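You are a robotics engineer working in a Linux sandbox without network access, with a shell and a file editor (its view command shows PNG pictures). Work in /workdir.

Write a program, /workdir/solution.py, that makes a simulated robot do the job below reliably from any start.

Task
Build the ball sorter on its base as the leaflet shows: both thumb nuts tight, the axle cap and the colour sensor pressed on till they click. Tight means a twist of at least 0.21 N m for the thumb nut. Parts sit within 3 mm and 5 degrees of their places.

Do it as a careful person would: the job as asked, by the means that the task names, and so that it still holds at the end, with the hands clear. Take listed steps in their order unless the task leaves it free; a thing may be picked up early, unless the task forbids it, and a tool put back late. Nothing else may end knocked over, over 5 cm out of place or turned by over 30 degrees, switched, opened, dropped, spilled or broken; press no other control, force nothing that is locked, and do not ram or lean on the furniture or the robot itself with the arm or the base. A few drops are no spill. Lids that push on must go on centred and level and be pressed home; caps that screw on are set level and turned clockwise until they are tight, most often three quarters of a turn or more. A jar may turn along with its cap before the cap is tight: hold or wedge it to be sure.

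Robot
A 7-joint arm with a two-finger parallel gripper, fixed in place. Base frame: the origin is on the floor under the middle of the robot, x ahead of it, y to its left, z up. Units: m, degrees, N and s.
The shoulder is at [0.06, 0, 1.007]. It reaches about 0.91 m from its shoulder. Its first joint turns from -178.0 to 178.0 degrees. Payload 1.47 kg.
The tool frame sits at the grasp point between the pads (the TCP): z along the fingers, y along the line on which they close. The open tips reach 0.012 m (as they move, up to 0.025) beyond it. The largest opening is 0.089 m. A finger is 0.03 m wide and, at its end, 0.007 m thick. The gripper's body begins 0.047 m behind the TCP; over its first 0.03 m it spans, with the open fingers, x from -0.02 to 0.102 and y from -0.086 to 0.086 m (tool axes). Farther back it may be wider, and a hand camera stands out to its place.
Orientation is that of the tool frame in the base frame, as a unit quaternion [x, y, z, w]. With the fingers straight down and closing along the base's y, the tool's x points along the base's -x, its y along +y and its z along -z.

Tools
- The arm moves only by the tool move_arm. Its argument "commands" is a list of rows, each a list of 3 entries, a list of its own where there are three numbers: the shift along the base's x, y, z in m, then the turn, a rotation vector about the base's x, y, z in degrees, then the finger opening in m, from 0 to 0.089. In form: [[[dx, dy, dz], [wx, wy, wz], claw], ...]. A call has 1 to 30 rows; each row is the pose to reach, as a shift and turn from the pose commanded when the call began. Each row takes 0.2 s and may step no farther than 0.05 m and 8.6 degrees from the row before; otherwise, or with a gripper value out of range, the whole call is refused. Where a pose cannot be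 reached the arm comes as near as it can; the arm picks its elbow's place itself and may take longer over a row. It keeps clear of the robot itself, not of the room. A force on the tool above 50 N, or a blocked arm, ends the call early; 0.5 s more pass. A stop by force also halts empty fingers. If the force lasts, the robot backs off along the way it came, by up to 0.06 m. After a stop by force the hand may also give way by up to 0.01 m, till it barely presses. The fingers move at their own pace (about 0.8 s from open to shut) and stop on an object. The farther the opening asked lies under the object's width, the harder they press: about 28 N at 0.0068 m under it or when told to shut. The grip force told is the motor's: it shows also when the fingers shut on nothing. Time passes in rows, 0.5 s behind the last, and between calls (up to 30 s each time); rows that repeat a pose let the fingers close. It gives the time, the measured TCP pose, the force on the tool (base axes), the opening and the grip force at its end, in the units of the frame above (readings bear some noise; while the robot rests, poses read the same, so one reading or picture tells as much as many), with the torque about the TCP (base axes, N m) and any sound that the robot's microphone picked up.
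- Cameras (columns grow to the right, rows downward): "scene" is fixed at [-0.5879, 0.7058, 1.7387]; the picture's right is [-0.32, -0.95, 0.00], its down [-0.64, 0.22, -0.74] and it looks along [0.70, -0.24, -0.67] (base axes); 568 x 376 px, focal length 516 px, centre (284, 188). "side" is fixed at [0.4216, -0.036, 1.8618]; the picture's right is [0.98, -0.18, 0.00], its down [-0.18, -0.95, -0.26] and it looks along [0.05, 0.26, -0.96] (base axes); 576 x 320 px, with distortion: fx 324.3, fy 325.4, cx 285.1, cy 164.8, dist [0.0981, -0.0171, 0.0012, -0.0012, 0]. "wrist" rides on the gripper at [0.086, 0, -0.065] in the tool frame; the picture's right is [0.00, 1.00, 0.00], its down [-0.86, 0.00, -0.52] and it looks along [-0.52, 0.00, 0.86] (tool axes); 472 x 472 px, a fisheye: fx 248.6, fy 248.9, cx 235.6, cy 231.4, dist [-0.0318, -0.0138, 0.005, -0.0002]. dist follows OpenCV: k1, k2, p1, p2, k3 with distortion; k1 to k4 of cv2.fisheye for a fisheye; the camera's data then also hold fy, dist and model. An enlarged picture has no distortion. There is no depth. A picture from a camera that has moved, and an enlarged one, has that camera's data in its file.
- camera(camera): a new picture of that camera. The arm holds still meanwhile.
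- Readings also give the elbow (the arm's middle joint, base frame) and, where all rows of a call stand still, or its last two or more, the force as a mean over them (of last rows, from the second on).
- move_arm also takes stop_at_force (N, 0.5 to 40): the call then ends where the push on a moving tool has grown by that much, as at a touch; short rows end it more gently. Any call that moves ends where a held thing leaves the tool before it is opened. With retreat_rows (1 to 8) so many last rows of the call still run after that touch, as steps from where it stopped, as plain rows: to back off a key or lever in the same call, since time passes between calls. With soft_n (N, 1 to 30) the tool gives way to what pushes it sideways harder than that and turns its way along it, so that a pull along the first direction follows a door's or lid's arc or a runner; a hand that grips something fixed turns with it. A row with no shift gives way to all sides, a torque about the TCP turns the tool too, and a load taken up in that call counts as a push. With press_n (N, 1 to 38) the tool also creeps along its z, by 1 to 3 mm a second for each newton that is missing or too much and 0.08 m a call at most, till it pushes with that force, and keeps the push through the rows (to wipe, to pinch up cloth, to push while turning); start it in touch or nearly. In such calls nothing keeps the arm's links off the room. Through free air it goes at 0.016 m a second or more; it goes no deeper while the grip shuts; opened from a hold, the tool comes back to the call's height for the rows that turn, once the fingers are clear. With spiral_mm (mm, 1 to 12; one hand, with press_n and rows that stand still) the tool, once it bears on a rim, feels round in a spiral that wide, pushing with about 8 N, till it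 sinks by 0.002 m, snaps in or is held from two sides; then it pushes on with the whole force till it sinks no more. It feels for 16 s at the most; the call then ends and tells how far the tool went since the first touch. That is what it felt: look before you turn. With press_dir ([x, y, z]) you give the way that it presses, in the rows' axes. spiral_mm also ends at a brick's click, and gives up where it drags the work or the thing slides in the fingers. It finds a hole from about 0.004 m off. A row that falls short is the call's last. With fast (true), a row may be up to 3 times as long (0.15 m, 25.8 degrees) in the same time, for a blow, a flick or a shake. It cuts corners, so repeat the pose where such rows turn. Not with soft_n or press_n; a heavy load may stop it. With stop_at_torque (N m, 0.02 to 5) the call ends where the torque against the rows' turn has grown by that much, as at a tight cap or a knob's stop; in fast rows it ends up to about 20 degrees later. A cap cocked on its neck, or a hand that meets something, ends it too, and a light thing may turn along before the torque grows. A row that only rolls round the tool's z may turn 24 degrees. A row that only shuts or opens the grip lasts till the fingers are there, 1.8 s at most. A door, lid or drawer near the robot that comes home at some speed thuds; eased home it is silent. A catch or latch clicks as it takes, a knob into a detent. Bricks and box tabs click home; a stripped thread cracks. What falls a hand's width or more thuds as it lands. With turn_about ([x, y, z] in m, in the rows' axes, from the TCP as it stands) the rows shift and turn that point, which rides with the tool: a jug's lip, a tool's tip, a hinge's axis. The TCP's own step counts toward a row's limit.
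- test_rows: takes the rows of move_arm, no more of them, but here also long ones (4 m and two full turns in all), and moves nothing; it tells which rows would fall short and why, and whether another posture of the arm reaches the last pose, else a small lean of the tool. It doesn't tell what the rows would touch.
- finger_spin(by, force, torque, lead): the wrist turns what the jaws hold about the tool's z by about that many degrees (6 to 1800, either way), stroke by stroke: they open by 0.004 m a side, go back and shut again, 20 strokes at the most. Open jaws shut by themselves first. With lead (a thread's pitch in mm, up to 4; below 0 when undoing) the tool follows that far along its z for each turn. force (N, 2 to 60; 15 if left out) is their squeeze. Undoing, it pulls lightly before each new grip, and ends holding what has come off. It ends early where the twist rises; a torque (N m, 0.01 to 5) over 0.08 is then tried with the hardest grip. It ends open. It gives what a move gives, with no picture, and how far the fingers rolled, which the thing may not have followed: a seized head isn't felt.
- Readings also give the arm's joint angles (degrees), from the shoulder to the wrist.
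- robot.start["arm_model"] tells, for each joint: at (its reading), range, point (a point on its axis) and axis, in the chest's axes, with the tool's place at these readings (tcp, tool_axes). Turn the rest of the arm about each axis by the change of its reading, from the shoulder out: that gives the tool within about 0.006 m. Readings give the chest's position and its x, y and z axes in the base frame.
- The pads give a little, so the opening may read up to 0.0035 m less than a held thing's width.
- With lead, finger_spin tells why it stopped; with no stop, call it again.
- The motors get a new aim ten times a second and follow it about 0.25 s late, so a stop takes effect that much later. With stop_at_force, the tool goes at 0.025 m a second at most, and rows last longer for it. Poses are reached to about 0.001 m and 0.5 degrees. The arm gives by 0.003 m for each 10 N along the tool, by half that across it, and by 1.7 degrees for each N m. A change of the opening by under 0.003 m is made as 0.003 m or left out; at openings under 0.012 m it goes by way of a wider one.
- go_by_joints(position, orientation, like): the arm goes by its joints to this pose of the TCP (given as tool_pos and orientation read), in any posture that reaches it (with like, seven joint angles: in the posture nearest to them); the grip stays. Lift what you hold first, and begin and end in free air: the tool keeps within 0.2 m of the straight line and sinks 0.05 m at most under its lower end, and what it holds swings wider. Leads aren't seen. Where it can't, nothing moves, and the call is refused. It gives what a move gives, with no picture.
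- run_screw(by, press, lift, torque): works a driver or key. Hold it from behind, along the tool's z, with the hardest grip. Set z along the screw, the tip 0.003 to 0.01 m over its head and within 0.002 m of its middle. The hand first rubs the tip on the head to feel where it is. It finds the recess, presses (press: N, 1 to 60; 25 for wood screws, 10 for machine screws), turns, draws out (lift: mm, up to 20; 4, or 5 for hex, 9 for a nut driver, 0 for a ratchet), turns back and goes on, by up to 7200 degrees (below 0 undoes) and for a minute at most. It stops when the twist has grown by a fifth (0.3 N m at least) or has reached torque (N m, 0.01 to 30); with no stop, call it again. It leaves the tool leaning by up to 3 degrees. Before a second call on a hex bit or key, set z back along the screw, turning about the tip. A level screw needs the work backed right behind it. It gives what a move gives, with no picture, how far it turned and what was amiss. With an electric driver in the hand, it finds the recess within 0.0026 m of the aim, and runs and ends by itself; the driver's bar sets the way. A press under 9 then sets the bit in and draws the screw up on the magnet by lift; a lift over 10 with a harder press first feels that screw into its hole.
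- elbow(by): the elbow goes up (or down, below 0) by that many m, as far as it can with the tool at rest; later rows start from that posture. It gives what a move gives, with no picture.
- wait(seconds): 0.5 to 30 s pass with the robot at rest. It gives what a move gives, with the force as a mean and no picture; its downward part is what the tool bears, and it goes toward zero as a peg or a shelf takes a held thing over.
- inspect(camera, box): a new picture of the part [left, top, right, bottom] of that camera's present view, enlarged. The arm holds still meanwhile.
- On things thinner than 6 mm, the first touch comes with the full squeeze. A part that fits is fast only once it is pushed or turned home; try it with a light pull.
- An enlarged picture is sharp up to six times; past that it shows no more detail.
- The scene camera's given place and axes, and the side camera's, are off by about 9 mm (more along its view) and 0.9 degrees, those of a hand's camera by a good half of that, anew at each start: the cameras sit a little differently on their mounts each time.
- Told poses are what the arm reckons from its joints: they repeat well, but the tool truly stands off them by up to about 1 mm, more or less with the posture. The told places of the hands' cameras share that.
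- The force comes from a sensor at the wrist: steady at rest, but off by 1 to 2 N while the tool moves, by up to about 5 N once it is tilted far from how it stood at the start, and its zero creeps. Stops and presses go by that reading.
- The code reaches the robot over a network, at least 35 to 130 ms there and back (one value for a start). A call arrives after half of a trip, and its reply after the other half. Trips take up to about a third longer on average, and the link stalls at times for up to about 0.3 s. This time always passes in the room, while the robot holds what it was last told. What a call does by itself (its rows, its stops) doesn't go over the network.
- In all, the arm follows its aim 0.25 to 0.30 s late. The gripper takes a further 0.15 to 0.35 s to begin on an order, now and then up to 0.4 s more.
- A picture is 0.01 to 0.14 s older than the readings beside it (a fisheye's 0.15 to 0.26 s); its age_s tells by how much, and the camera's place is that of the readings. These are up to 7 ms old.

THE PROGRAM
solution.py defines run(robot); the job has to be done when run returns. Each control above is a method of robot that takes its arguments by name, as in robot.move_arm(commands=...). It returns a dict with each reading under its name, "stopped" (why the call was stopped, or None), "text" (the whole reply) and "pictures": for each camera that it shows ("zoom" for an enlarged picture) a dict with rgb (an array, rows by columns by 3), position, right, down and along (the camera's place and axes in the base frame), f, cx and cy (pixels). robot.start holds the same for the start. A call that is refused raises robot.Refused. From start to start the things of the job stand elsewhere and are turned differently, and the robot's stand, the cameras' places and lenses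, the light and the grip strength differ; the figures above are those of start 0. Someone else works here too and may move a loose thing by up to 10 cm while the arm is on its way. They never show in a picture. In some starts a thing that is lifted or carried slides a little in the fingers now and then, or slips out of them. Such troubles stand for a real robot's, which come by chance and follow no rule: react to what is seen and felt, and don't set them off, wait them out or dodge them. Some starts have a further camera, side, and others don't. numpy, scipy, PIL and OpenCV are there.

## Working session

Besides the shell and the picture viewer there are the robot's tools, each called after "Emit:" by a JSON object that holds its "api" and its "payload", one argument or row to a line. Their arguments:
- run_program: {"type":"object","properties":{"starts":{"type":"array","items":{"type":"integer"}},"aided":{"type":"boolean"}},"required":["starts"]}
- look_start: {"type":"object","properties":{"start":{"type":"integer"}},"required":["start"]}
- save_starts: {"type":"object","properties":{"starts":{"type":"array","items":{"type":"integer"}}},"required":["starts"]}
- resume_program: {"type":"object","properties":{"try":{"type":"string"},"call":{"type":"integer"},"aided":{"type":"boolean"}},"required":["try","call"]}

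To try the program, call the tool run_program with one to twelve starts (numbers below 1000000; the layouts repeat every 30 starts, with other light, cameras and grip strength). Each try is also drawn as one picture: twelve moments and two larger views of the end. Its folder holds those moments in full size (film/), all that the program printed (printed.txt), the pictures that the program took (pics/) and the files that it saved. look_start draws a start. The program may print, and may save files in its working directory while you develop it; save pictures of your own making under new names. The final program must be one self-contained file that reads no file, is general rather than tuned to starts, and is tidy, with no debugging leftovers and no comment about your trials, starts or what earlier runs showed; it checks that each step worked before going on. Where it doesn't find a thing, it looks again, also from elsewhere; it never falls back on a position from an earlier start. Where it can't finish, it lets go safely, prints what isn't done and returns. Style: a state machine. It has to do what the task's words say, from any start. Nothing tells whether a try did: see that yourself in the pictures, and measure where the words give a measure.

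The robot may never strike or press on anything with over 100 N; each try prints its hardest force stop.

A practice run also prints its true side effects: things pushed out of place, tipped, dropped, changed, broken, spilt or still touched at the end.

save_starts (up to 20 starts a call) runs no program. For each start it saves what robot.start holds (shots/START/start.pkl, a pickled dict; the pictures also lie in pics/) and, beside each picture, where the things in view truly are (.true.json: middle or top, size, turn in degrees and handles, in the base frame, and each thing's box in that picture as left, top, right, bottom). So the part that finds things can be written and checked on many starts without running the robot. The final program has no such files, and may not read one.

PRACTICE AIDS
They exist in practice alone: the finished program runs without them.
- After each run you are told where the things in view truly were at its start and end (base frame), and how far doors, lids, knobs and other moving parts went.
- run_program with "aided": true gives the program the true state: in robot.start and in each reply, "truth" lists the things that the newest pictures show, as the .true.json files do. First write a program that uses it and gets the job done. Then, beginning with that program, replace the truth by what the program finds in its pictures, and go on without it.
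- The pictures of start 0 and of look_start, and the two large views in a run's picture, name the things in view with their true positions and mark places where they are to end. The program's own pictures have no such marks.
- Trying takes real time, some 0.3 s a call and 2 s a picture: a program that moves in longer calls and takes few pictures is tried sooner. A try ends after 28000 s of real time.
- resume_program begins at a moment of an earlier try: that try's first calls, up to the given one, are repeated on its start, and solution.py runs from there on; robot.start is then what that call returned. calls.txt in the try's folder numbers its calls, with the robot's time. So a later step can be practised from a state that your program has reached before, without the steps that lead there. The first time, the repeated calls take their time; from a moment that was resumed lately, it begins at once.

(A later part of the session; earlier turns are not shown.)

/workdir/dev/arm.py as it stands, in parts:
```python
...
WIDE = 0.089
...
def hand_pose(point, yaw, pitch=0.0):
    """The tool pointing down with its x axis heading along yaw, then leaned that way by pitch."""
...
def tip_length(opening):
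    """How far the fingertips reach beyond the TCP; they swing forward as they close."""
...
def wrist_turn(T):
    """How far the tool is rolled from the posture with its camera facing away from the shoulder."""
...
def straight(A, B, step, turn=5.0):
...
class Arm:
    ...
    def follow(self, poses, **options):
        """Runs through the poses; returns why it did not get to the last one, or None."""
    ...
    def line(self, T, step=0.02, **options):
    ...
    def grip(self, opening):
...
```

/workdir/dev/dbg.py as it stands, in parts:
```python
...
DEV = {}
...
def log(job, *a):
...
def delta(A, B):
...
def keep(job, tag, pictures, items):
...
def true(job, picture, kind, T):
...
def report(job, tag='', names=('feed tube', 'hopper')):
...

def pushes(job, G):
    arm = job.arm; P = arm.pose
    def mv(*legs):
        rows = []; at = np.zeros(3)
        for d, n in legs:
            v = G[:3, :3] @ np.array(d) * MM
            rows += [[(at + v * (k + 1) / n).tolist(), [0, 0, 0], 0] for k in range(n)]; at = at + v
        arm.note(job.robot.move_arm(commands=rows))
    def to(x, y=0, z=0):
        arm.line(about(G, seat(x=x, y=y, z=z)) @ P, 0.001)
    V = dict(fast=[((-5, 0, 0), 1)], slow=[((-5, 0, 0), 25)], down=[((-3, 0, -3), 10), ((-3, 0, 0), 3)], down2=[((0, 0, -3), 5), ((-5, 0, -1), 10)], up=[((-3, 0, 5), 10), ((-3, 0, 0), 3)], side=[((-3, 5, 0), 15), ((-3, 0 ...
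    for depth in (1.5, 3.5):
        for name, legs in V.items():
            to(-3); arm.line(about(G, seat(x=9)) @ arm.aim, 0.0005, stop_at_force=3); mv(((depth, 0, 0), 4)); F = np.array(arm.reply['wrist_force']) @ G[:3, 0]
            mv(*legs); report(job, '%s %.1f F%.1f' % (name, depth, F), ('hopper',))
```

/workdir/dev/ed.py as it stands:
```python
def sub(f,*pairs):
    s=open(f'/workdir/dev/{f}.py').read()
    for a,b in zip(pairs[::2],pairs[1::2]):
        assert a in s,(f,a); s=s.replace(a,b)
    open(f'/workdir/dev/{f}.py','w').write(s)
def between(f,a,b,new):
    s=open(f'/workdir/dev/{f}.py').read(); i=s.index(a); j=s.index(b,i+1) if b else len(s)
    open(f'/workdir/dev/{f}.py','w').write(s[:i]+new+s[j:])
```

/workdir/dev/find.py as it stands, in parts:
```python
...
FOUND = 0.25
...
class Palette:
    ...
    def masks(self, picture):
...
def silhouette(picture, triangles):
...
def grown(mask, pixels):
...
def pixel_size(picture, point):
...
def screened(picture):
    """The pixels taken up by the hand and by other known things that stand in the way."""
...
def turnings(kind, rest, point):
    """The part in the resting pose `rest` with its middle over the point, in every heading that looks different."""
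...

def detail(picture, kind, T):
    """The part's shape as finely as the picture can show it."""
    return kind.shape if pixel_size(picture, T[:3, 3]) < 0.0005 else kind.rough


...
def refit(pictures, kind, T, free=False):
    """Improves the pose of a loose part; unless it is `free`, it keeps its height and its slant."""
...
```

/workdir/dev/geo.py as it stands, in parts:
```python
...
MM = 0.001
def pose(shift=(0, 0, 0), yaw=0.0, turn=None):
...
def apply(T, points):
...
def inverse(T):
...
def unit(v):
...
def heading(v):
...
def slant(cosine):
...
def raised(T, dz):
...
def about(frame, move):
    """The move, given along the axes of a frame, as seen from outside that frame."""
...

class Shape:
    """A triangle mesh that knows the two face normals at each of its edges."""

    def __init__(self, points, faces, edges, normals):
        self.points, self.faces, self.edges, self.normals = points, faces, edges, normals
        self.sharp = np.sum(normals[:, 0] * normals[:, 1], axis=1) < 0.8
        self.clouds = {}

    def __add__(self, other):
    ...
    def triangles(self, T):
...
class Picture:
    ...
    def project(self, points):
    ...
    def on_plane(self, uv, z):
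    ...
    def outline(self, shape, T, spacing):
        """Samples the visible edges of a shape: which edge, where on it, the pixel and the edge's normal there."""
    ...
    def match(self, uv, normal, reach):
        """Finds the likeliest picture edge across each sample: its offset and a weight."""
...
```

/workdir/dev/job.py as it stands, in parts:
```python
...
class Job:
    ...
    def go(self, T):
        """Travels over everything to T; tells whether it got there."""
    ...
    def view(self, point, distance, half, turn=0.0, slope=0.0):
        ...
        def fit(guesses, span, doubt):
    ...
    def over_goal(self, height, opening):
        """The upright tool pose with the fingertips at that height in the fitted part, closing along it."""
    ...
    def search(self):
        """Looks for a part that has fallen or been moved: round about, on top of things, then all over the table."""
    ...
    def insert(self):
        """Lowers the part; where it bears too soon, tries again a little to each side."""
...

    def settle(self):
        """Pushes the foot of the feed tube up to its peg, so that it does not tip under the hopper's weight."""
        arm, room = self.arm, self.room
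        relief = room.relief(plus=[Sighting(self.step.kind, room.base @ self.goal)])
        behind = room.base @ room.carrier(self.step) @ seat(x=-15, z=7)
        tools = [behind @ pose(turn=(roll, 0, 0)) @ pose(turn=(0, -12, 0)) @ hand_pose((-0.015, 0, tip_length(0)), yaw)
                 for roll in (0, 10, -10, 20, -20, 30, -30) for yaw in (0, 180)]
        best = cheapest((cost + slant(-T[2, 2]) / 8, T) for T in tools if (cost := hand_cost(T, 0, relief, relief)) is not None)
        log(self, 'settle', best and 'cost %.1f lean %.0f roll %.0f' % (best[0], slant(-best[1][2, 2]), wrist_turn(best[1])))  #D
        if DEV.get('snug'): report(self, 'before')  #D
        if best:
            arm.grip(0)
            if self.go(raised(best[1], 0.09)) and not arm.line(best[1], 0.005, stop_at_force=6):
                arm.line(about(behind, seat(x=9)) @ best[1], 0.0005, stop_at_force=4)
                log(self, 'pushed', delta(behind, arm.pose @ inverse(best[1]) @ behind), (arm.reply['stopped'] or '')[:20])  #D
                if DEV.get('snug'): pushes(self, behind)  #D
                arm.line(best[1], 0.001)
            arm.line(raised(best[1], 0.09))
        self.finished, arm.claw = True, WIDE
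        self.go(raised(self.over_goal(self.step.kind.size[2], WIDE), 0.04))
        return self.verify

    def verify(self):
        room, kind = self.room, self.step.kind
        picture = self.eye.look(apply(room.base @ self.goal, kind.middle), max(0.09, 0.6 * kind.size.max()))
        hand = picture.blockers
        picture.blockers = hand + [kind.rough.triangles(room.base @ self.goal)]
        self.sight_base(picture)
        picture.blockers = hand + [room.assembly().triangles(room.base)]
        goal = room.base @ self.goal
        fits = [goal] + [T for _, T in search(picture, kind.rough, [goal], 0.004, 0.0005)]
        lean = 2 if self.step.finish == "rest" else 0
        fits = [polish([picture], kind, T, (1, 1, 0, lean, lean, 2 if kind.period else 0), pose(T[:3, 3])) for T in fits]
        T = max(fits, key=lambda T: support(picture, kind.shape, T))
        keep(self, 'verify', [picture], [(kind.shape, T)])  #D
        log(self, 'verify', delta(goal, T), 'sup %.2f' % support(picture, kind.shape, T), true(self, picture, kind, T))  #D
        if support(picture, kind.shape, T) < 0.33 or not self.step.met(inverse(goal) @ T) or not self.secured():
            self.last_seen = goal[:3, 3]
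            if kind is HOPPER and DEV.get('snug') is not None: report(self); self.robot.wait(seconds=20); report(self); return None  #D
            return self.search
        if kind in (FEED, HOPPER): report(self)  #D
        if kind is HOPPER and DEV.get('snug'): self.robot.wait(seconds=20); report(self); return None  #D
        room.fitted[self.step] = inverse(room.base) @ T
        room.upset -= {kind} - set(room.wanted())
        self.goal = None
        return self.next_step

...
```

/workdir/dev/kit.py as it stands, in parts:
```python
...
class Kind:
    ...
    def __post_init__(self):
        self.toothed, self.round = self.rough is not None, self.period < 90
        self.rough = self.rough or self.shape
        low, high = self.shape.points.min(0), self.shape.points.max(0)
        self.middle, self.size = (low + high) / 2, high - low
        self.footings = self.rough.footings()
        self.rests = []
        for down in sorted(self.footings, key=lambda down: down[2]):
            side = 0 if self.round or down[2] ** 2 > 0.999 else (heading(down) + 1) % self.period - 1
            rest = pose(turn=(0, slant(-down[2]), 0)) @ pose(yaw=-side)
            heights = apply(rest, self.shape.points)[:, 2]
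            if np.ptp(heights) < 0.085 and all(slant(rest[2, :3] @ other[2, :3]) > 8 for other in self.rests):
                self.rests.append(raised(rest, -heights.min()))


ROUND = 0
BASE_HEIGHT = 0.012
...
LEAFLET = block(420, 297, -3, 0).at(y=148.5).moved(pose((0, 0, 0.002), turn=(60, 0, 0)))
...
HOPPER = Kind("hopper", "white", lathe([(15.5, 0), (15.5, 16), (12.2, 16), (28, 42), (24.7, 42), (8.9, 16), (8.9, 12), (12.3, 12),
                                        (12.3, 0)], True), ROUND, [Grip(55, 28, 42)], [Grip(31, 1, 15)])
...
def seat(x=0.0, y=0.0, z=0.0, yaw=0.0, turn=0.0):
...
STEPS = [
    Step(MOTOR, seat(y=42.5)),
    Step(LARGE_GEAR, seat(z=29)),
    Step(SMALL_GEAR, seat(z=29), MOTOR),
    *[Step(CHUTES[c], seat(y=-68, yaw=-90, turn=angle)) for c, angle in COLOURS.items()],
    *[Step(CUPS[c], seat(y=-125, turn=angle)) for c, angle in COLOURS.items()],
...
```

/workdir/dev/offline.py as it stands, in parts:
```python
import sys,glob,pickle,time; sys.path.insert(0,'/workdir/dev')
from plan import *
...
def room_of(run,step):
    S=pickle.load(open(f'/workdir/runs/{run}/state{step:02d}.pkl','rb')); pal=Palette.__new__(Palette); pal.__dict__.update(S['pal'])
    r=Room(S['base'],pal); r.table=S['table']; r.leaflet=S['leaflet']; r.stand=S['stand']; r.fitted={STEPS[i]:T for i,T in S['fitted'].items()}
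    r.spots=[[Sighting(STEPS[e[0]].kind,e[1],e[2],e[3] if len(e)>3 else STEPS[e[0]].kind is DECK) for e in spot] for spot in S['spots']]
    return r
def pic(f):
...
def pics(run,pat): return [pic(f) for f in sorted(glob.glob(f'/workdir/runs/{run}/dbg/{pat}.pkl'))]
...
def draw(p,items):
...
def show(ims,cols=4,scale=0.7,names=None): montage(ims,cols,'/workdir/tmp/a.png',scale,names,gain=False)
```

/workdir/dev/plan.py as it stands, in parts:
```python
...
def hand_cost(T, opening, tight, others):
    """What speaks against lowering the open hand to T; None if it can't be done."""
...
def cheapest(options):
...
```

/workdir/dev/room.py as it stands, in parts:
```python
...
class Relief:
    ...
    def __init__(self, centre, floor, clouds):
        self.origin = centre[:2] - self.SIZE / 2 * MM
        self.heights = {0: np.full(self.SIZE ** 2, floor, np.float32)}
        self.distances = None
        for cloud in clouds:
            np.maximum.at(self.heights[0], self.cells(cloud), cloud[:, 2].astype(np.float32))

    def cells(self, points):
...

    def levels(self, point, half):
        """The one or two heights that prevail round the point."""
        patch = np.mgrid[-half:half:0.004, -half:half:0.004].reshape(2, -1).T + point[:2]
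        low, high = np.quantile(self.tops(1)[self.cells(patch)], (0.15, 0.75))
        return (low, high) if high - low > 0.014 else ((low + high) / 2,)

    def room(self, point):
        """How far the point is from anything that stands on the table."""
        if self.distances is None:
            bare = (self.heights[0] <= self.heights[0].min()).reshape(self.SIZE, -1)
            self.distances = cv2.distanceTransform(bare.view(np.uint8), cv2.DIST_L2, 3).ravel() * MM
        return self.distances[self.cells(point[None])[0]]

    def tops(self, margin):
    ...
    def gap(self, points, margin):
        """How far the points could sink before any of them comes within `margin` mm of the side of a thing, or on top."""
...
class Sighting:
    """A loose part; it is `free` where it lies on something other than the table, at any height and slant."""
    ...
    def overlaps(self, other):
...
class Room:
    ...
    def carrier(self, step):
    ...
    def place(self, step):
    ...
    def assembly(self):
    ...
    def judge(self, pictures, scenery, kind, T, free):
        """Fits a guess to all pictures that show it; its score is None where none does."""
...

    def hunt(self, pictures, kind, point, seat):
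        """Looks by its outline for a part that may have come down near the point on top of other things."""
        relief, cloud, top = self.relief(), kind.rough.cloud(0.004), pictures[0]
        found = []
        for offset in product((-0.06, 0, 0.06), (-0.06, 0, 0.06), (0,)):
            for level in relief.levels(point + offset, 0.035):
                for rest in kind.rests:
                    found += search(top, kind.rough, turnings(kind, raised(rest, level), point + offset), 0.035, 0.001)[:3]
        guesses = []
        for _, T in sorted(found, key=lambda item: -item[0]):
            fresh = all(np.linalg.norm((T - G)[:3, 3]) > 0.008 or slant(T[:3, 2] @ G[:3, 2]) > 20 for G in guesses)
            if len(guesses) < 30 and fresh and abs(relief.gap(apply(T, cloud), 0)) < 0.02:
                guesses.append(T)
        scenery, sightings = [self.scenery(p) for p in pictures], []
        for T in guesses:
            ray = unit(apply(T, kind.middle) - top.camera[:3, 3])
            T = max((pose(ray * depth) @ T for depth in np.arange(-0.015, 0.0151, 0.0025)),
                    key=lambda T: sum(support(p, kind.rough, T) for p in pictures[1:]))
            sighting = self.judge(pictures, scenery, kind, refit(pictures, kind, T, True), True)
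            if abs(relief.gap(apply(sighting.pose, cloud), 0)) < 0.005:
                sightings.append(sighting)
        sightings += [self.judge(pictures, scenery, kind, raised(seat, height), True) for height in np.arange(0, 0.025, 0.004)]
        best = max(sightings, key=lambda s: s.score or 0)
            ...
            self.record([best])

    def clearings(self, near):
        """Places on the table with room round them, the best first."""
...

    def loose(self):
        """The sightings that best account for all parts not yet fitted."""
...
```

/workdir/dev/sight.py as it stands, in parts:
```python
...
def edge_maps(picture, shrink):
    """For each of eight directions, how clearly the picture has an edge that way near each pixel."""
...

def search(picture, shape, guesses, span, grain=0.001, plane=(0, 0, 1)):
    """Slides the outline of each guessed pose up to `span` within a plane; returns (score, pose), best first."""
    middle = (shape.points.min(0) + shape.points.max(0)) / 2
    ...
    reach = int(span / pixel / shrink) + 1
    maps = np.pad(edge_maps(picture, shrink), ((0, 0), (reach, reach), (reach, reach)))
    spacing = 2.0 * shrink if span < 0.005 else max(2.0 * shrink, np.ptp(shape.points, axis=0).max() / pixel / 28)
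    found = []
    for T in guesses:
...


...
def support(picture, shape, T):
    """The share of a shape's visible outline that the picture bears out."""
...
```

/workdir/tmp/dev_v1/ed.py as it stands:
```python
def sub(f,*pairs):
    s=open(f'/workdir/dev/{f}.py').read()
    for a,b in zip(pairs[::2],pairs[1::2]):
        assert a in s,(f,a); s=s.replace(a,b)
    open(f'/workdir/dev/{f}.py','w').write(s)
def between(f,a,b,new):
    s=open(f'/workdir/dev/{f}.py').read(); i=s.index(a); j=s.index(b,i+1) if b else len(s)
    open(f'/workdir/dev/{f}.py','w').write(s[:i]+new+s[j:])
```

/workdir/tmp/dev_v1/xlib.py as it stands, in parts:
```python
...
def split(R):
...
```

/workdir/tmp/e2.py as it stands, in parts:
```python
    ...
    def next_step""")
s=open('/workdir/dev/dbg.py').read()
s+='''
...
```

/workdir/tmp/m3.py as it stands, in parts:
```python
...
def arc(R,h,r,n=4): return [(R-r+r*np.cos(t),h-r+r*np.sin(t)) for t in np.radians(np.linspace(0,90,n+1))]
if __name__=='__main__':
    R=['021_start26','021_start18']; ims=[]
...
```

```bash
cd /workdir && python3 - <<'EOF'
import glob,re,collections
R=collections.defaultdict(list)
for f in glob.glob('runs/022*/log.txt'):
    L=open(f).read().split('\n')
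    for a,b in zip(L,L[1:]):
        m=re.match(r'\s*\d+ (.*?): held .*sup (\S+)',a)
        if m: R[m[1].replace('red ','').replace('green ','').replace('blue ','')].append(max(float(m[2]),float(re.search(r'sup (\S+)',b)[1])))
for k,v in R.items(): print(k,sorted(v)[:6])
EOF
grep "slid!" runs/022_start11/log.txt | cut -c1-130; ls shots | tr '\n' ' '; ls tmp/*.py | tr '\n' ' '; python3 -c "
import json;d=json.load(open('/workdir/shots/3/pics/000_scene.true.json'));print(str(d)[:600])"
```

```text
motor [0.58, 0.59, 0.61, 0.62, 0.64, 0.64]
large gear [0.49, 0.54, 0.54, 0.56, 0.58, 0.6]
small gear [0.48, 0.51, 0.53, 0.56, 0.56, 0.62]
chute [0.53, 0.73, 0.73, 0.74, 0.74, 0.74]
cup [0.65, 0.68, 0.72, 0.73, 0.73, 0.74]
pillar [0.74, 0.78, 0.79, 0.79, 0.79, 0.8]
deck plate [0.12, 0.15, 0.22, 0.62, 0.62, 0.66]
thumb nut [0.62, 0.63, 0.64, 0.64, 0.65, 0.65]
pocket disc [0.85, 0.87, 0.87, 0.88]
axle cap [0.86, 0.86, 0.89, 0.89]
sensor bracket [0.63, 0.73, 0.73, 0.85]
colour sensor [0.69, 0.74, 0.8]
feed tube [0.34, 0.71, 0.75, 0.78]
hopper [0.63, 0.68, 0.69]
  145 motor: slid! (-1.8 -0.1 2.9 | 0.0 -0.6 -0.1) sup 0.61 TRUE d [1.1, 2.1, 1.3] tilt 1
  286 red chute: slid! (-1.9 -0.2 -1.6 | 0.2 0.3 -0.3) sup 0.74 TRUE d [-0.1, 0.8, -0.8] tilt 1
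  321 green chute: slid! (0.7 -0.2 2.2 | -0.0 -2.3 -0.0) sup 0.73 TRUE d [0.8, 1.0, -0.0] tilt 2
0 1 10 11 12 13 14 15 16 17 18 19 2 20 21 22 23 24 25 26 27 28 29 3 4 5 6 7 8 9 tmp/c1.py tmp/e1.py tmp/e2.py tmp/e3.py tmp/e4.py tmp/e5.py tmp/e6.py tmp/f1.py tmp/f2.py tmp/f3.py tmp/far.py tmp/g.py tmp/job_v1.py tmp/lf.py tmp/m1.py tmp/m2.py tmp/m3.py tmp/m4.py tmp/m5.py tmp/ortho.py tmp/p1.py tmp/p2.py tmp/q1.py tmp/q2.py tmp/v1.py tmp/v2.py {'time_s': 0.0, 'things': [{'name': 'motor', 'centre': [0.387, 0.407, 0.763], 'size': [0.032, 0.032, 0.046], 'yaw': -102.0, 'tilt': 0, 'foot_top_z': [0.74, 0.786], 'box': [250, 223, 261, 238]}, {'name': 'small gear', 'centre': [0.302, 0.366, 0.75], 'size': [0.029, 0.029, 0.02], 'yaw': 160.0, 'tilt': 0, 'foot_top_z': [0.74, 0.76], 'box': [271, 241, 282, 250]}, {'name': 'large gear', 'centre': [0.235, 0.562, 0.761], 'size': [0.054, 0.054, 0.042], 'yaw': 158.0, 'tilt': 0, 'foot_top_z': [0.74, 0.782], 'box': [213, 263, 233, 283]}, {'name': 'chute', 'centre': [0.427, 0.152, 0.769], 'size': [0.067, 
```

```bash
cd /workdir && python3 - <<'EOF'
import sys; sys.path.insert(0,'dev')
from ed import *
# settle: draw the finger off downward
between('job','    def settle(self):','    def verify(self):','''    def settle(self):
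        """Pushes the feed tube's foot up to its peg and wipes it down flat, so that it does not tip under the hopper."""
        arm, room = self.arm, self.room
        relief = room.relief(plus=[Sighting(self.step.kind, room.base @ self.goal)])
        behind = room.base @ room.carrier(self.step) @ seat(x=-15, z=5)
        tools = [behind @ pose(turn=(roll, 0, 0)) @ pose(turn=(0, -12, 0)) @ hand_pose((-0.015, 0, tip_length(0)), yaw)
                 for roll in (0, 10, -10, 20, -20, 30, -30) for yaw in (0, 180)]
        best = cheapest((cost + slant(-T[2, 2]) / 8, T) for T in tools if (cost := hand_cost(T, 0, relief, relief)) is not None)
        log(self, 'settle', best and 'cost %.1f lean %.0f roll %.0f' % (best[0], slant(-best[1][2, 2]), wrist_turn(best[1])))  #D
        if best:
            start = raised(best[1], 0.0035)
            arm.grip(0)
            if self.go(raised(start, 0.09)) and not arm.line(start, 0.005, stop_at_force=6):
                arm.line(about(behind, seat(x=9)) @ start, 0.0005, stop_at_force=3)
                log(self, 'pushed', delta(behind, arm.pose @ inverse(start) @ behind), (arm.reply['stopped'] or '')[:20])  #D
                wipe = [arm.aim] + [about(behind, seat(x=x, z=z)) @ arm.aim for x, z in ((2.5, 0), (2.5, -2), (-1, -3.5), (-4, -3.5))]
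                arm.follow([T for A, B in zip(wipe, wipe[1:]) for T in straight(A, B, 0.0006)])
            arm.line(raised(start, 0.09))
        self.finished, arm.claw = True, WIDE
        self.go(raised(self.over_goal(self.step.kind.size[2], WIDE), 0.04))
        return self.verify

''')
sub('job','''            if kind is HOPPER and DEV.get('snug') is not None: report(self); self.robot.wait(seconds=20); report(self); return None  #D
''','','''        if kind is HOPPER and DEV.get('snug'): self.robot.wait(seconds=20); report(self); return None  #D
''','','''        keep(self, 'verify', [picture], [(kind.shape, T)])  #D
''','''        keep(self, 'verify', [picture], [(kind.shape, T)])  #D
''','''        if support(picture, kind.shape, T) < 0.33 or''','''        if lean and 1.8 < slant(T[2, 2]) < 7 and self.tries < 4:
            self.tries += 1
            return self.settle
        if support(picture, kind.shape, T) < 0.33 or''')
s=open('/workdir/dev/dbg.py').read(); open('/workdir/dev/dbg.py','w').write(s[:s.index('def pushes(job, G):')])

# search with a weight map
sub('sight','''def search(picture, shape, guesses, span, grain=0.001, plane=(0, 0, 1)):
    """Slides the outline of each guessed pose up to `span` within a plane; returns (score, pose), best first."""''',
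'''def search(picture, shape, guesses, span, grain=0.001, plane=(0, 0, 1), focus=None):
    """Slides the outline of each guessed pose up to `span` within a plane; returns (score, pose), best first.

    `focus` weighs the picture's edges, pixel by pixel.
    """''','''    maps = np.pad(edge_maps(picture, shrink), ((0, 0), (reach, reach), (reach, reach)))
''','''    maps = edge_maps(picture, shrink)
    if focus is not None:
        maps = maps * cv2.resize(focus, maps.shape[:0:-1], interpolation=cv2.INTER_AREA)
    maps = np.pad(maps, ((0, 0), (reach, reach), (reach, reach)))
''')
between('room','    def hunt(self','    def clearings(self','''    def strange(self, picture, kind):
        """Weighs each pixel by whether an edge there may be the lost part's: it has that colour and belongs to no known thing."""
        pixel = pixel_size(picture, picture.on_plane(picture.size / 2, self.table))
        known = np.zeros(picture.rgb.shape[:2], bool)
        for shape, T in [(self.assembly(), self.base)] + [(s.kind.rough, s.pose) for s in self.loose()]:
            u, v = picture.outline(shape, T, 3)[2].round().astype(int).T
            known[v, u] = True
        hidden = screened(picture) | silhouette(picture, LEAFLET.triangles(self.leaflet))
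        coloured = grown(self.palette.masks(picture)[kind.colour], 0.002 / pixel) & ~grown(hidden, 4)
        return (coloured * np.where(grown(known, 0.0018 / pixel), 0.25, 1)).astype(np.float32)

    def hunt(self, pictures, kind, point, seat):
        """Looks for a part that may have come down near the point in any attitude, on or against other things."""
        relief, scenery = self.relief(), [self.scenery(p) for p in pictures]
        focus = [self.strange(p, kind) for p in pictures]
        guesses = [raised(seat, height) for height in np.arange(0, 0.025, 0.004)]
        for spot in likely_points(pictures, focus, kind, relief.above(point, 0.13, 0.6 * kind.size.max())):
            guesses += fit_any(pictures, focus, kind, spot)
        sightings = [self.judge(pictures, scenery, kind, T, True) for T in guesses]
        cloud = kind.rough.cloud(0.004)
        sightings = [s for s in sightings if (s.score or 0) > FOUND * 1.3 and relief.gap(apply(s.pose, cloud), 3) < 0.005
                     and novelty(pictures, focus, kind, s.pose) > 0.5]
        self.debug = sightings  #D
        best = max(sightings, key=lambda s: s.score, default=None)
        if best:
            self.spots = [spot for spot in self.spots if not (spot[0].overlaps(best) and spot[0].score < FOUND * 1.6)] + [[best]]

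''')
sub('room','''    def levels(self, point, half):
        """The one or two heights that prevail round the point."""
        patch = np.mgrid[-half:half:0.004, -half:half:0.004].reshape(2, -1).T + point[:2]
        low, high = np.quantile(self.tops(1)[self.cells(patch)], (0.15, 0.75))
        return (low, high) if high - low > 0.014 else ((low + high) / 2,)
''','''    def above(self, point, half, height):
        """A grid of points round the given one, from the table up to `height` over the things near."""
        grid = np.mgrid[-half:half:0.005, -half:half:0.005, 0.005:0.2:0.005].reshape(3, -1).T + (*point[:2], self.floor)
        return grid[grid[:, 2] < self.tops(12)[self.cells(grid)] + min(height, 0.04)]
''','''        self.origin = centre[:2] - self.SIZE / 2 * MM
''','''        self.origin, self.floor = centre[:2] - self.SIZE / 2 * MM, floor
''','self.heights[0] <= self.heights[0].min()','self.heights[0] < self.floor + MM')
sub('find','''def detail(picture, kind, T):''','''def likely_points(pictures, focus, kind, grid):
    """The few points of a grid round which all pictures show the most edges in focus."""
    score = np.ones(len(grid))
    for picture, weight in zip(pictures, focus):
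        edges = edge_maps(picture, 2).max(0).clip(0) * cv2.resize(weight, None, fx=0.5, fy=0.5) ** 2
        density = cv2.GaussianBlur(edges, (0, 0), 0.4 * kind.size.mean() / pixel_size(picture, grid.mean(0)) / 2,
                                   borderType=cv2.BORDER_CONSTANT)
        u, v = (picture.project(grid) / 2).astype(int).clip(0, np.array(density.shape[::-1]) - 1).T
        score *= density[v, u] + 0.01
    points, least = [], 0.15 * score.max()
    while len(points) < 3 and score.max() > least:
        points.append(grid[score.argmax()])
        score[np.linalg.norm(grid - points[-1], axis=1) < 0.6 * kind.size.max()] = 0
    return points


def fit_any(pictures, focus, kind, point):
    """The best fits of a part in any attitude with its middle near the point."""
    length = kind.size.max()
    span, grain = 0.01 + 0.25 * length, 0.0007 + length / 130
    guesses = [raised(T, point[2] - apply(T, kind.middle)[2]) for tilt in kind.tilts for T in turnings(kind, tilt, point)]
    fits = []
    for _, T in search(pictures[0], kind.rough, guesses, span, grain, focus=focus[0])[:120]:
        views = [search(p, kind.rough, [T], span, grain, focus=weight) for p, weight in zip(pictures, focus)]
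        if all(views):
            middle = meeting([p.camera[:3, 3] for p in pictures], [apply(view[0][1], kind.middle) for view in views])
            fits.append((sum(view[0][0] for view in views), pose(middle - apply(T, kind.middle)) @ T))
    fits.sort(key=lambda fit: -fit[0])
    return [refit(pictures, kind, refit(pictures, kind, T, True), True) for _, T in fits[:8]]


def novelty(pictures, focus, kind, T):
    """How much of a part's outline lies in focus."""
    weights = [weight[tuple(p.outline(kind.rough, T, 4)[2].round().astype(int).T[::-1])] for p, weight in zip(pictures, focus)]
    return np.concatenate(weights + [[0]]).mean()


def detail(picture, kind, T):''')
sub('geo','''class Shape:''','''def meeting(starts, ends):
    """The point nearest to the lines through each start and its end."""
    across = [np.eye(3) - np.outer(ray, ray) for ray in unit(np.subtract(ends, starts))]
    return np.linalg.lstsq(np.vstack(across), np.concatenate([A @ end for A, end in zip(across, ends)]), rcond=0.02)[0]


class Shape:''')
between('kit','        self.rests = []','ROUND = 0','''        self.rests = self.attitudes(sorted(self.footings, key=lambda down: down[2]), 8)
        ball = [pose(yaw=yaw)[:3, :3] @ pose(turn=(0, tilt, 0))[:3, 2] for tilt in range(0, 181, 10) for yaw in range(0, 360, 10)]
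        self.tilts = self.attitudes([-rest[2, :3] for rest in self.rests] + ball, 11 if self.round or self.size.max() > 0.1 else 19)

    def attitudes(self, downs, apart):
        """Poses on a level floor with those directions pointing down, at least `apart` degrees from one another."""
        found = []
        for down in downs:
            side = 0 if self.round or down[2] ** 2 > 0.999 else (heading(down) + 1) % self.period - 1
            T = pose(turn=(0, slant(-down[2]), 0)) @ pose(yaw=-side)
            heights = apply(T, self.rough.points)[:, 2]
            if np.ptp(heights) < 0.085 and all(slant(T[2, :3] @ other[2, :3]) > apart for other in found):
                found.append(raised(T, -heights.min()))
        return found


''')
sub('kit','heights = apply(T, self.rough.points)','heights = apply(T, self.shape.points)')
EOF
cat > tmp/h1.py <<'EOF'
import sys; sys.path.insert(0,'/workdir/dev')
from offline import *
import re,os
from multiprocessing import Pool
kinds={s.kind.name.replace(' ',''):s.kind for s in STEPS}
def cases(pats):
    for pat in pats:
        for run in sorted(glob.glob('/workdir/runs/'+pat)):
            fs=sorted(glob.glob(run+'/dbg/*_hunt.pkl')); last=None
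            for i in range(0,len(fs),3):
                n=int(os.path.basename(fs[i])[:3]); name=os.path.basename(fs[i]).split('_')[1]
                between=[f for f in glob.glob(run+'/dbg/*_pregrasp.pkl') if last and last[0]<int(os.path.basename(f)[:3])<n]
                if not last or last[1]!=name or between: yield os.path.basename(run),fs[i:i+3],name
                last=(n,name)
def one(c):
    run,fs,name=c; P=[pic(f) for f in fs]; kind=kinds[name]; t=P[0].info['time']
    st=[int(f[-6:-4]) for f in sorted(glob.glob(f'/workdir/runs/{run}/state*.pkl')) if pickle.load(open(f,'rb'))['time']<=t][-1]
    r=room_of(run,st); r.base=P[0].info['base']; step=STEPS[st]
    mine=[s for s in r.loose() if s.kind is kind]; seen=P[0].info['poses']
    r.spots=[sp for sp in r.spots if sp[0].kind is not kind or (len(mine)>1 and any(np.linalg.norm((sp[0].pose-T)[:3,3])<0.005 for T in seen))]
    point=apply(P[0].camera,(0,0,0.33)); t0=time.time(); r.hunt(P,kind,point,r.place(step)); dt=time.time()-t0
    S=sorted(r.debug,key=lambda s:-s.score); tr=[x for x in (P[0].truth or []) if x['name'].split()[-1]==kind.name.split()[-1]] if hasattr(P[0],'truth') else []
    txt='%s %s %s %.0fs '%(run,P[0].name[:3],name,dt)+str([(round(float(s.score),2),round(slant(s.pose[2,2]))) for s in S[:4]])
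    if S and tr:
        x=min(tr,key=lambda x:np.linalg.norm(x['centre']-S[0].middle)); txt+=' true d %.0f tilt %s'%(1000*np.linalg.norm(x['centre']-S[0].middle),x['tilt'])
    ims=[]
    for p in P[:2]:
        im=draw(p,[(kind.shape,S[0].pose)] if S else [])
        if S:
            u,v=p.project(S[0].middle).astype(int); h=int(max(0.9*kind.size.max(),0.035)/pixel_size(p,S[0].middle)); im=np.pad(im,((h,h),(h,h),(0,0)))[v:v+2*h,u:u+2*h]
        ims.append(cv2.resize(im,(300,300)))
    return txt,ims,P[0].name
if __name__=='__main__':
    C=list(cases(sys.argv[1].split(',')))
    if len(sys.argv)>2: C=[c for i,c in enumerate(C) if str(i) in sys.argv[2].split(',')]
    with Pool(min(len(C),os.cpu_count())) as pool: R=pool.map(one,C)
    for i,r in enumerate(R): print(i,r[0])
    show([im for r in R for im in r[1]],6,0.65,[r[2] for r in R for _ in r[1]])
EOF
nproc; python3 -c "
import sys,time; sys.path.insert(0,'dev'); t=time.time()
from kit import *
print(time.time()-t,{s.kind.name:(len(s.kind.rests),len(s.kind.tilts)) for s in STEPS})"; OMP_NUM_THREADS=1 python3 tmp/h1.py '020*,022*'
```

```text
2
2.2150309085845947 {'motor': (3, 28), 'large gear': (4, 10), 'small gear': (4, 10), 'red chute': (6, 85), 'green chute': (6, 85), 'blue chute': (6, 85), 'red cup': (3, 9), 'green cup': (3, 9), 'blue cup': (3, 9), 'pillar': (3, 9), 'deck plate': (2, 20), 'thumb nut': (4, 9), 'pocket disc': (2, 20), 'axle cap': (3, 9), 'sensor bracket': (6, 88), 'colour sensor': (6, 90), 'feed tube': (8, 88), 'hopper': (3, 10)}multiprocessing.pool.RemoteTraceback: 
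"""
Traceback (most recent call last):
  File "/workdir/tmp/h1.py", line 16, in one
    run,fs,name=c; P=[pic(f) for f in fs]; kind=kinds[name]; t=P[0].info['time']
                                                               ~~~~~~~~~^^^^^^^^
KeyError: 'time'
"""

The above exception was the direct cause of the following exception:

Traceback (most recent call last):
  File "/workdir/tmp/h1.py", line 36, in <module>
    with Pool(min(len(C),os.cpu_count())) as pool: R=pool.map(one,C)
                                                     ~~~~~~~~^^^^^^^
KeyError: 'time'
```

```bash
cd /workdir && python3 - <<'EOF'
s=open('tmp/h1.py').read()
s=s.replace("t=P[0].info['time']","t=P[0].info.get('time',1e9)").replace("if pickle.load(open(f,'rb'))['time']<=t][-1]","if pickle.load(open(f,'rb'))['time']<=t and int(f[-6:-4])<20 and STEPS[int(f[-6:-4])].kind is kind][-1]")
open('tmp/h1.py','w').write(s)
EOF
OMP_NUM_THREADS=1 python3 tmp/h1.py '020*,022*' 2>&1 | tail -20
```

```text
0 020_start10 103 axlecap 7s [(0.52, 178), (0.51, 179), (0.51, 178), (0.41, 161)]
1 020_start10 120 coloursensor 11s [(0.67, 38), (0.67, 38), (0.67, 38), (0.67, 38)]
2 020_start10 137 hopper 10s [(0.67, 2), (0.4, 3), (0.4, 2)] true d 1 tilt 3
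3 020_start13 121 axlecap 7s [(0.6, 1), (0.6, 1), (0.6, 1), (0.47, 178)]
4 020_start2 008 motor 8s [(0.62, 12), (0.61, 11), (0.55, 4), (0.54, 5)] true d 3 tilt 14
5 020_start2 145 hopper 11s [(0.38, 3), (0.38, 4)] true d 1 tilt 4
6 020_start28 077 pillar 6s [(0.55, 0), (0.54, 0), (0.46, 167), (0.45, 167)] true d 1 tilt 0
7 020_start28 122 axlecap 8s [(0.62, 3), (0.62, 3), (0.62, 3), (0.45, 178)]
8 020_start7 129 hopper 11s [(0.35, 3), (0.33, 4)] true d 6 tilt 4
9 022_start10 125 hopper 12s []
10 022_start11 086 deckplate 19s [(0.45, 25), (0.45, 25), (0.45, 25), (0.45, 25)] true d 1 tilt 25
11 022_start13 035 bluechute 19s [(0.64, 91), (0.58, 90), (0.58, 90), (0.58, 90)] true d 1 tilt 90
12 022_start15 127 hopper 11s [(0.71, 4), (0.71, 4), (0.71, 4), (0.71, 4)] true d 1 tilt 4
13 022_start3 085 deckplate 20s [(0.58, 12), (0.58, 12), (0.58, 12), (0.58, 12)] true d 2 tilt 12
```

View /workdir/tmp/a.png

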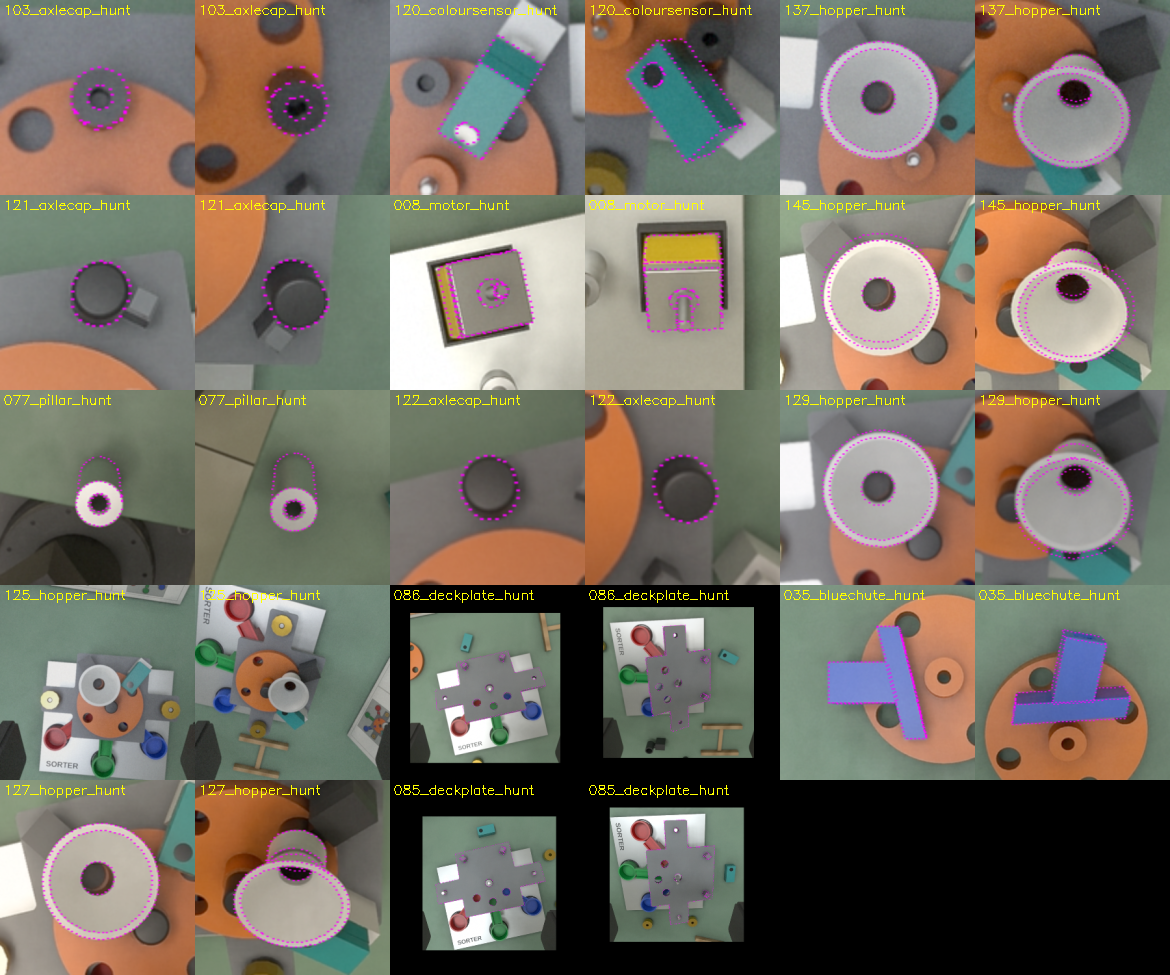

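```bash
cd /workdir && cat > tmp/h2.py <<'EOF'
import sys; sys.path.insert(0,'/workdir/dev')
from offline import *
ims=[]
for run,n in (('022_start10','12[567]'),('020_start2','14[567]'),('020_start7','1[23][901]')):
    P=pics(run,n+'_hopper_hunt')[:3]; r=room_of(run,19); r.base=P[0].info['base']; r.spots=[]
    sc=[r.scenery(p) for p in P]; focus=[r.strange(p,HOPPER) for p in P]
    s=r.judge(P,sc,HOPPER,r.place(STEPS[19]),True)
    print(run,s.score,[round(support(p,HOPPER.shape,s.pose),2) for p in P],novelty(P,focus,HOPPER,s.pose),r.relief().gap(apply(s.pose,HOPPER.rough.cloud(0.004)),3),delta(r.place(STEPS[19]),s.pose))
    ims+=[draw(P[1],[(HOPPER.shape,s.pose)]),(np.dstack([r.palette.masks(P[1])[k] for k in ('white','grey','table')])*255).astype(np.uint8)]
show(ims,6,0.45)
EOF
python3 tmp/h2.py
```

```text
022_start10 0.31010121976256055 [0.34, 0.37, 0.28] 0.6221590909090909 -0.014239985799341048 (3.3 -0.3 -1.5 | -2.2 -1.9 -0.1)
020_start2 0.3792022077887814 [0.38, 0.42, 0.42] 0.609981515711645 -0.014393855761649865 (3.2 -0.9 -1.5 | -3.0 -1.7 0.4)
020_start7 0.3341331477515748 [0.34, 0.38, 0.36] 0.5987827715355806 -0.013691907233621126 (2.7 -0.9 -0.7 | -3.0 -1.9 0.1)
```

View /workdir/tmp/a.png

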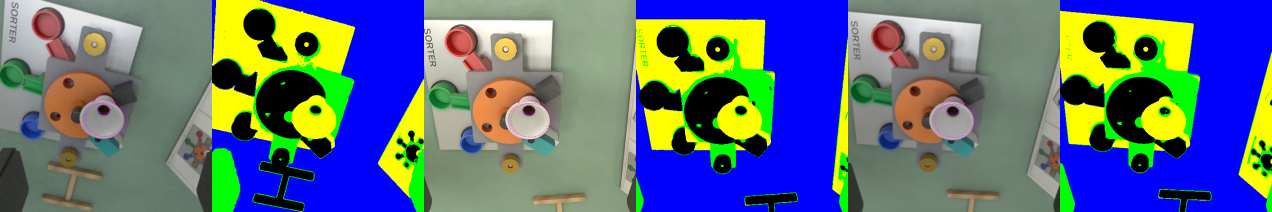

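```bash
cd /workdir && python3 - <<'EOF'
import sys; sys.path.insert(0,'dev')
from ed import *
sub('room','''        guesses = [raised(seat, height) for height in np.arange(0, 0.025, 0.004)]
        for spot in likely_points(pictures, focus, kind, relief.above(point, 0.13, 0.6 * kind.size.max())):
            guesses += fit_any(pictures, focus, kind, spot)
''','''        spots = likely_points(pictures, focus, kind, relief.above(point, 0.13, 0.6 * kind.size.max()))
        spots += [apply(seat, kind.middle)] * bool(np.linalg.norm((seat[:3, 3] - point)[:2]) < 0.1)
        guesses = [seat] + [T for spot in spots for T in fit_any(pictures, focus, kind, spot)]
''')
EOF
OMP_NUM_THREADS=1 python3 tmp/h1.py '020*,022*' 5,8,9 2>&1 | tail; cat tmp/p2.py | head -60
```

```text
0 020_start2 145 hopper 16s [(0.73, 4), (0.73, 4), (0.73, 4), (0.73, 4)] true d 2 tilt 4
1 020_start7 129 hopper 15s [(0.7, 5), (0.69, 5), (0.69, 5), (0.69, 5)] true d 0 tilt 4
2 022_start10 125 hopper 15s [(0.65, 4), (0.65, 4), (0.65, 4), (0.64, 4)] true d 1 tilt 4
import sys,time; sys.path.insert(0,'dev')
from load import *
from plan import *
from functools import partial
run=sys.argv[1]
D=survey(run); B=D['base']; room=Room(B,Palette(D['pics']['cal'],B)); P=D['pics']['survey']
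room.observe(P); room.trace_stand(P)
for st in STEPS[:3]:
    part=[s for s in room.loose() if s.kind is st.kind][0]; oth=room.relief(part); k=st.kind
    if k is SMALL_GEAR:
        print(radius(part.middle),[(s.kind.name,np.linalg.norm(s.middle-part.middle).round(3)) for s in room.loose() if np.linalg.norm(s.middle-part.middle)<.12])
        G=grasps(part,k.grips,lambda h,w:(0,),room.relief(),oth); print(len(G),[(round(g.cost,1),round(slant(-g.tool[2,2])),(inverse(g.held)[2,3]*1000).round(1),placing(k,room.place(st),g.held,g.width,oth) is not None) for g in G[:10]])
        for lift in (0,2):
            local=grip_pose(k.grips[0],0,0,lift,0); h=apply(part.pose@local,hand_cloud(0.025)); print(lift,bite(k.grips[0],local),room.relief().gap(h,1),oth.gap(h,1),part.pose[2,3]-room.table)
    room.forget(part); room.fitted[st]=inverse(B)@room.place(st)
```

```bash
cd /workdir && wc -l dev/*.py && ls runs | tail -20
```

```text
   194 dev/arm.py
    23 dev/build.py
    93 dev/dbg.py
     8 dev/ed.py
   177 dev/find.py
   260 dev/geo.py
   543 dev/job.py
   185 dev/kit.py
    18 dev/load.py
    45 dev/measure.py
    13 dev/mont.py
    22 dev/offline.py
   130 dev/plan.py
   207 dev/room.py
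     7 dev/show.py
   187 dev/sight.py
    14 dev/x1.py
    28 dev/x2.py
     9 dev/x3.py
    22 dev/x4.py
    27 dev/x5.py
    22 dev/x6.py
    22 dev/x7.py
    68 dev/xlib.py
  2324 total
020_start13
020_start2
020_start26
020_start28
020_start7
021_start18
021_start26
022_start10
022_start11
022_start13
022_start15
022_start3
022_start9
023_start15
024_start15
025_start15
026_start15
027_start15
028_start15
029_start15
```

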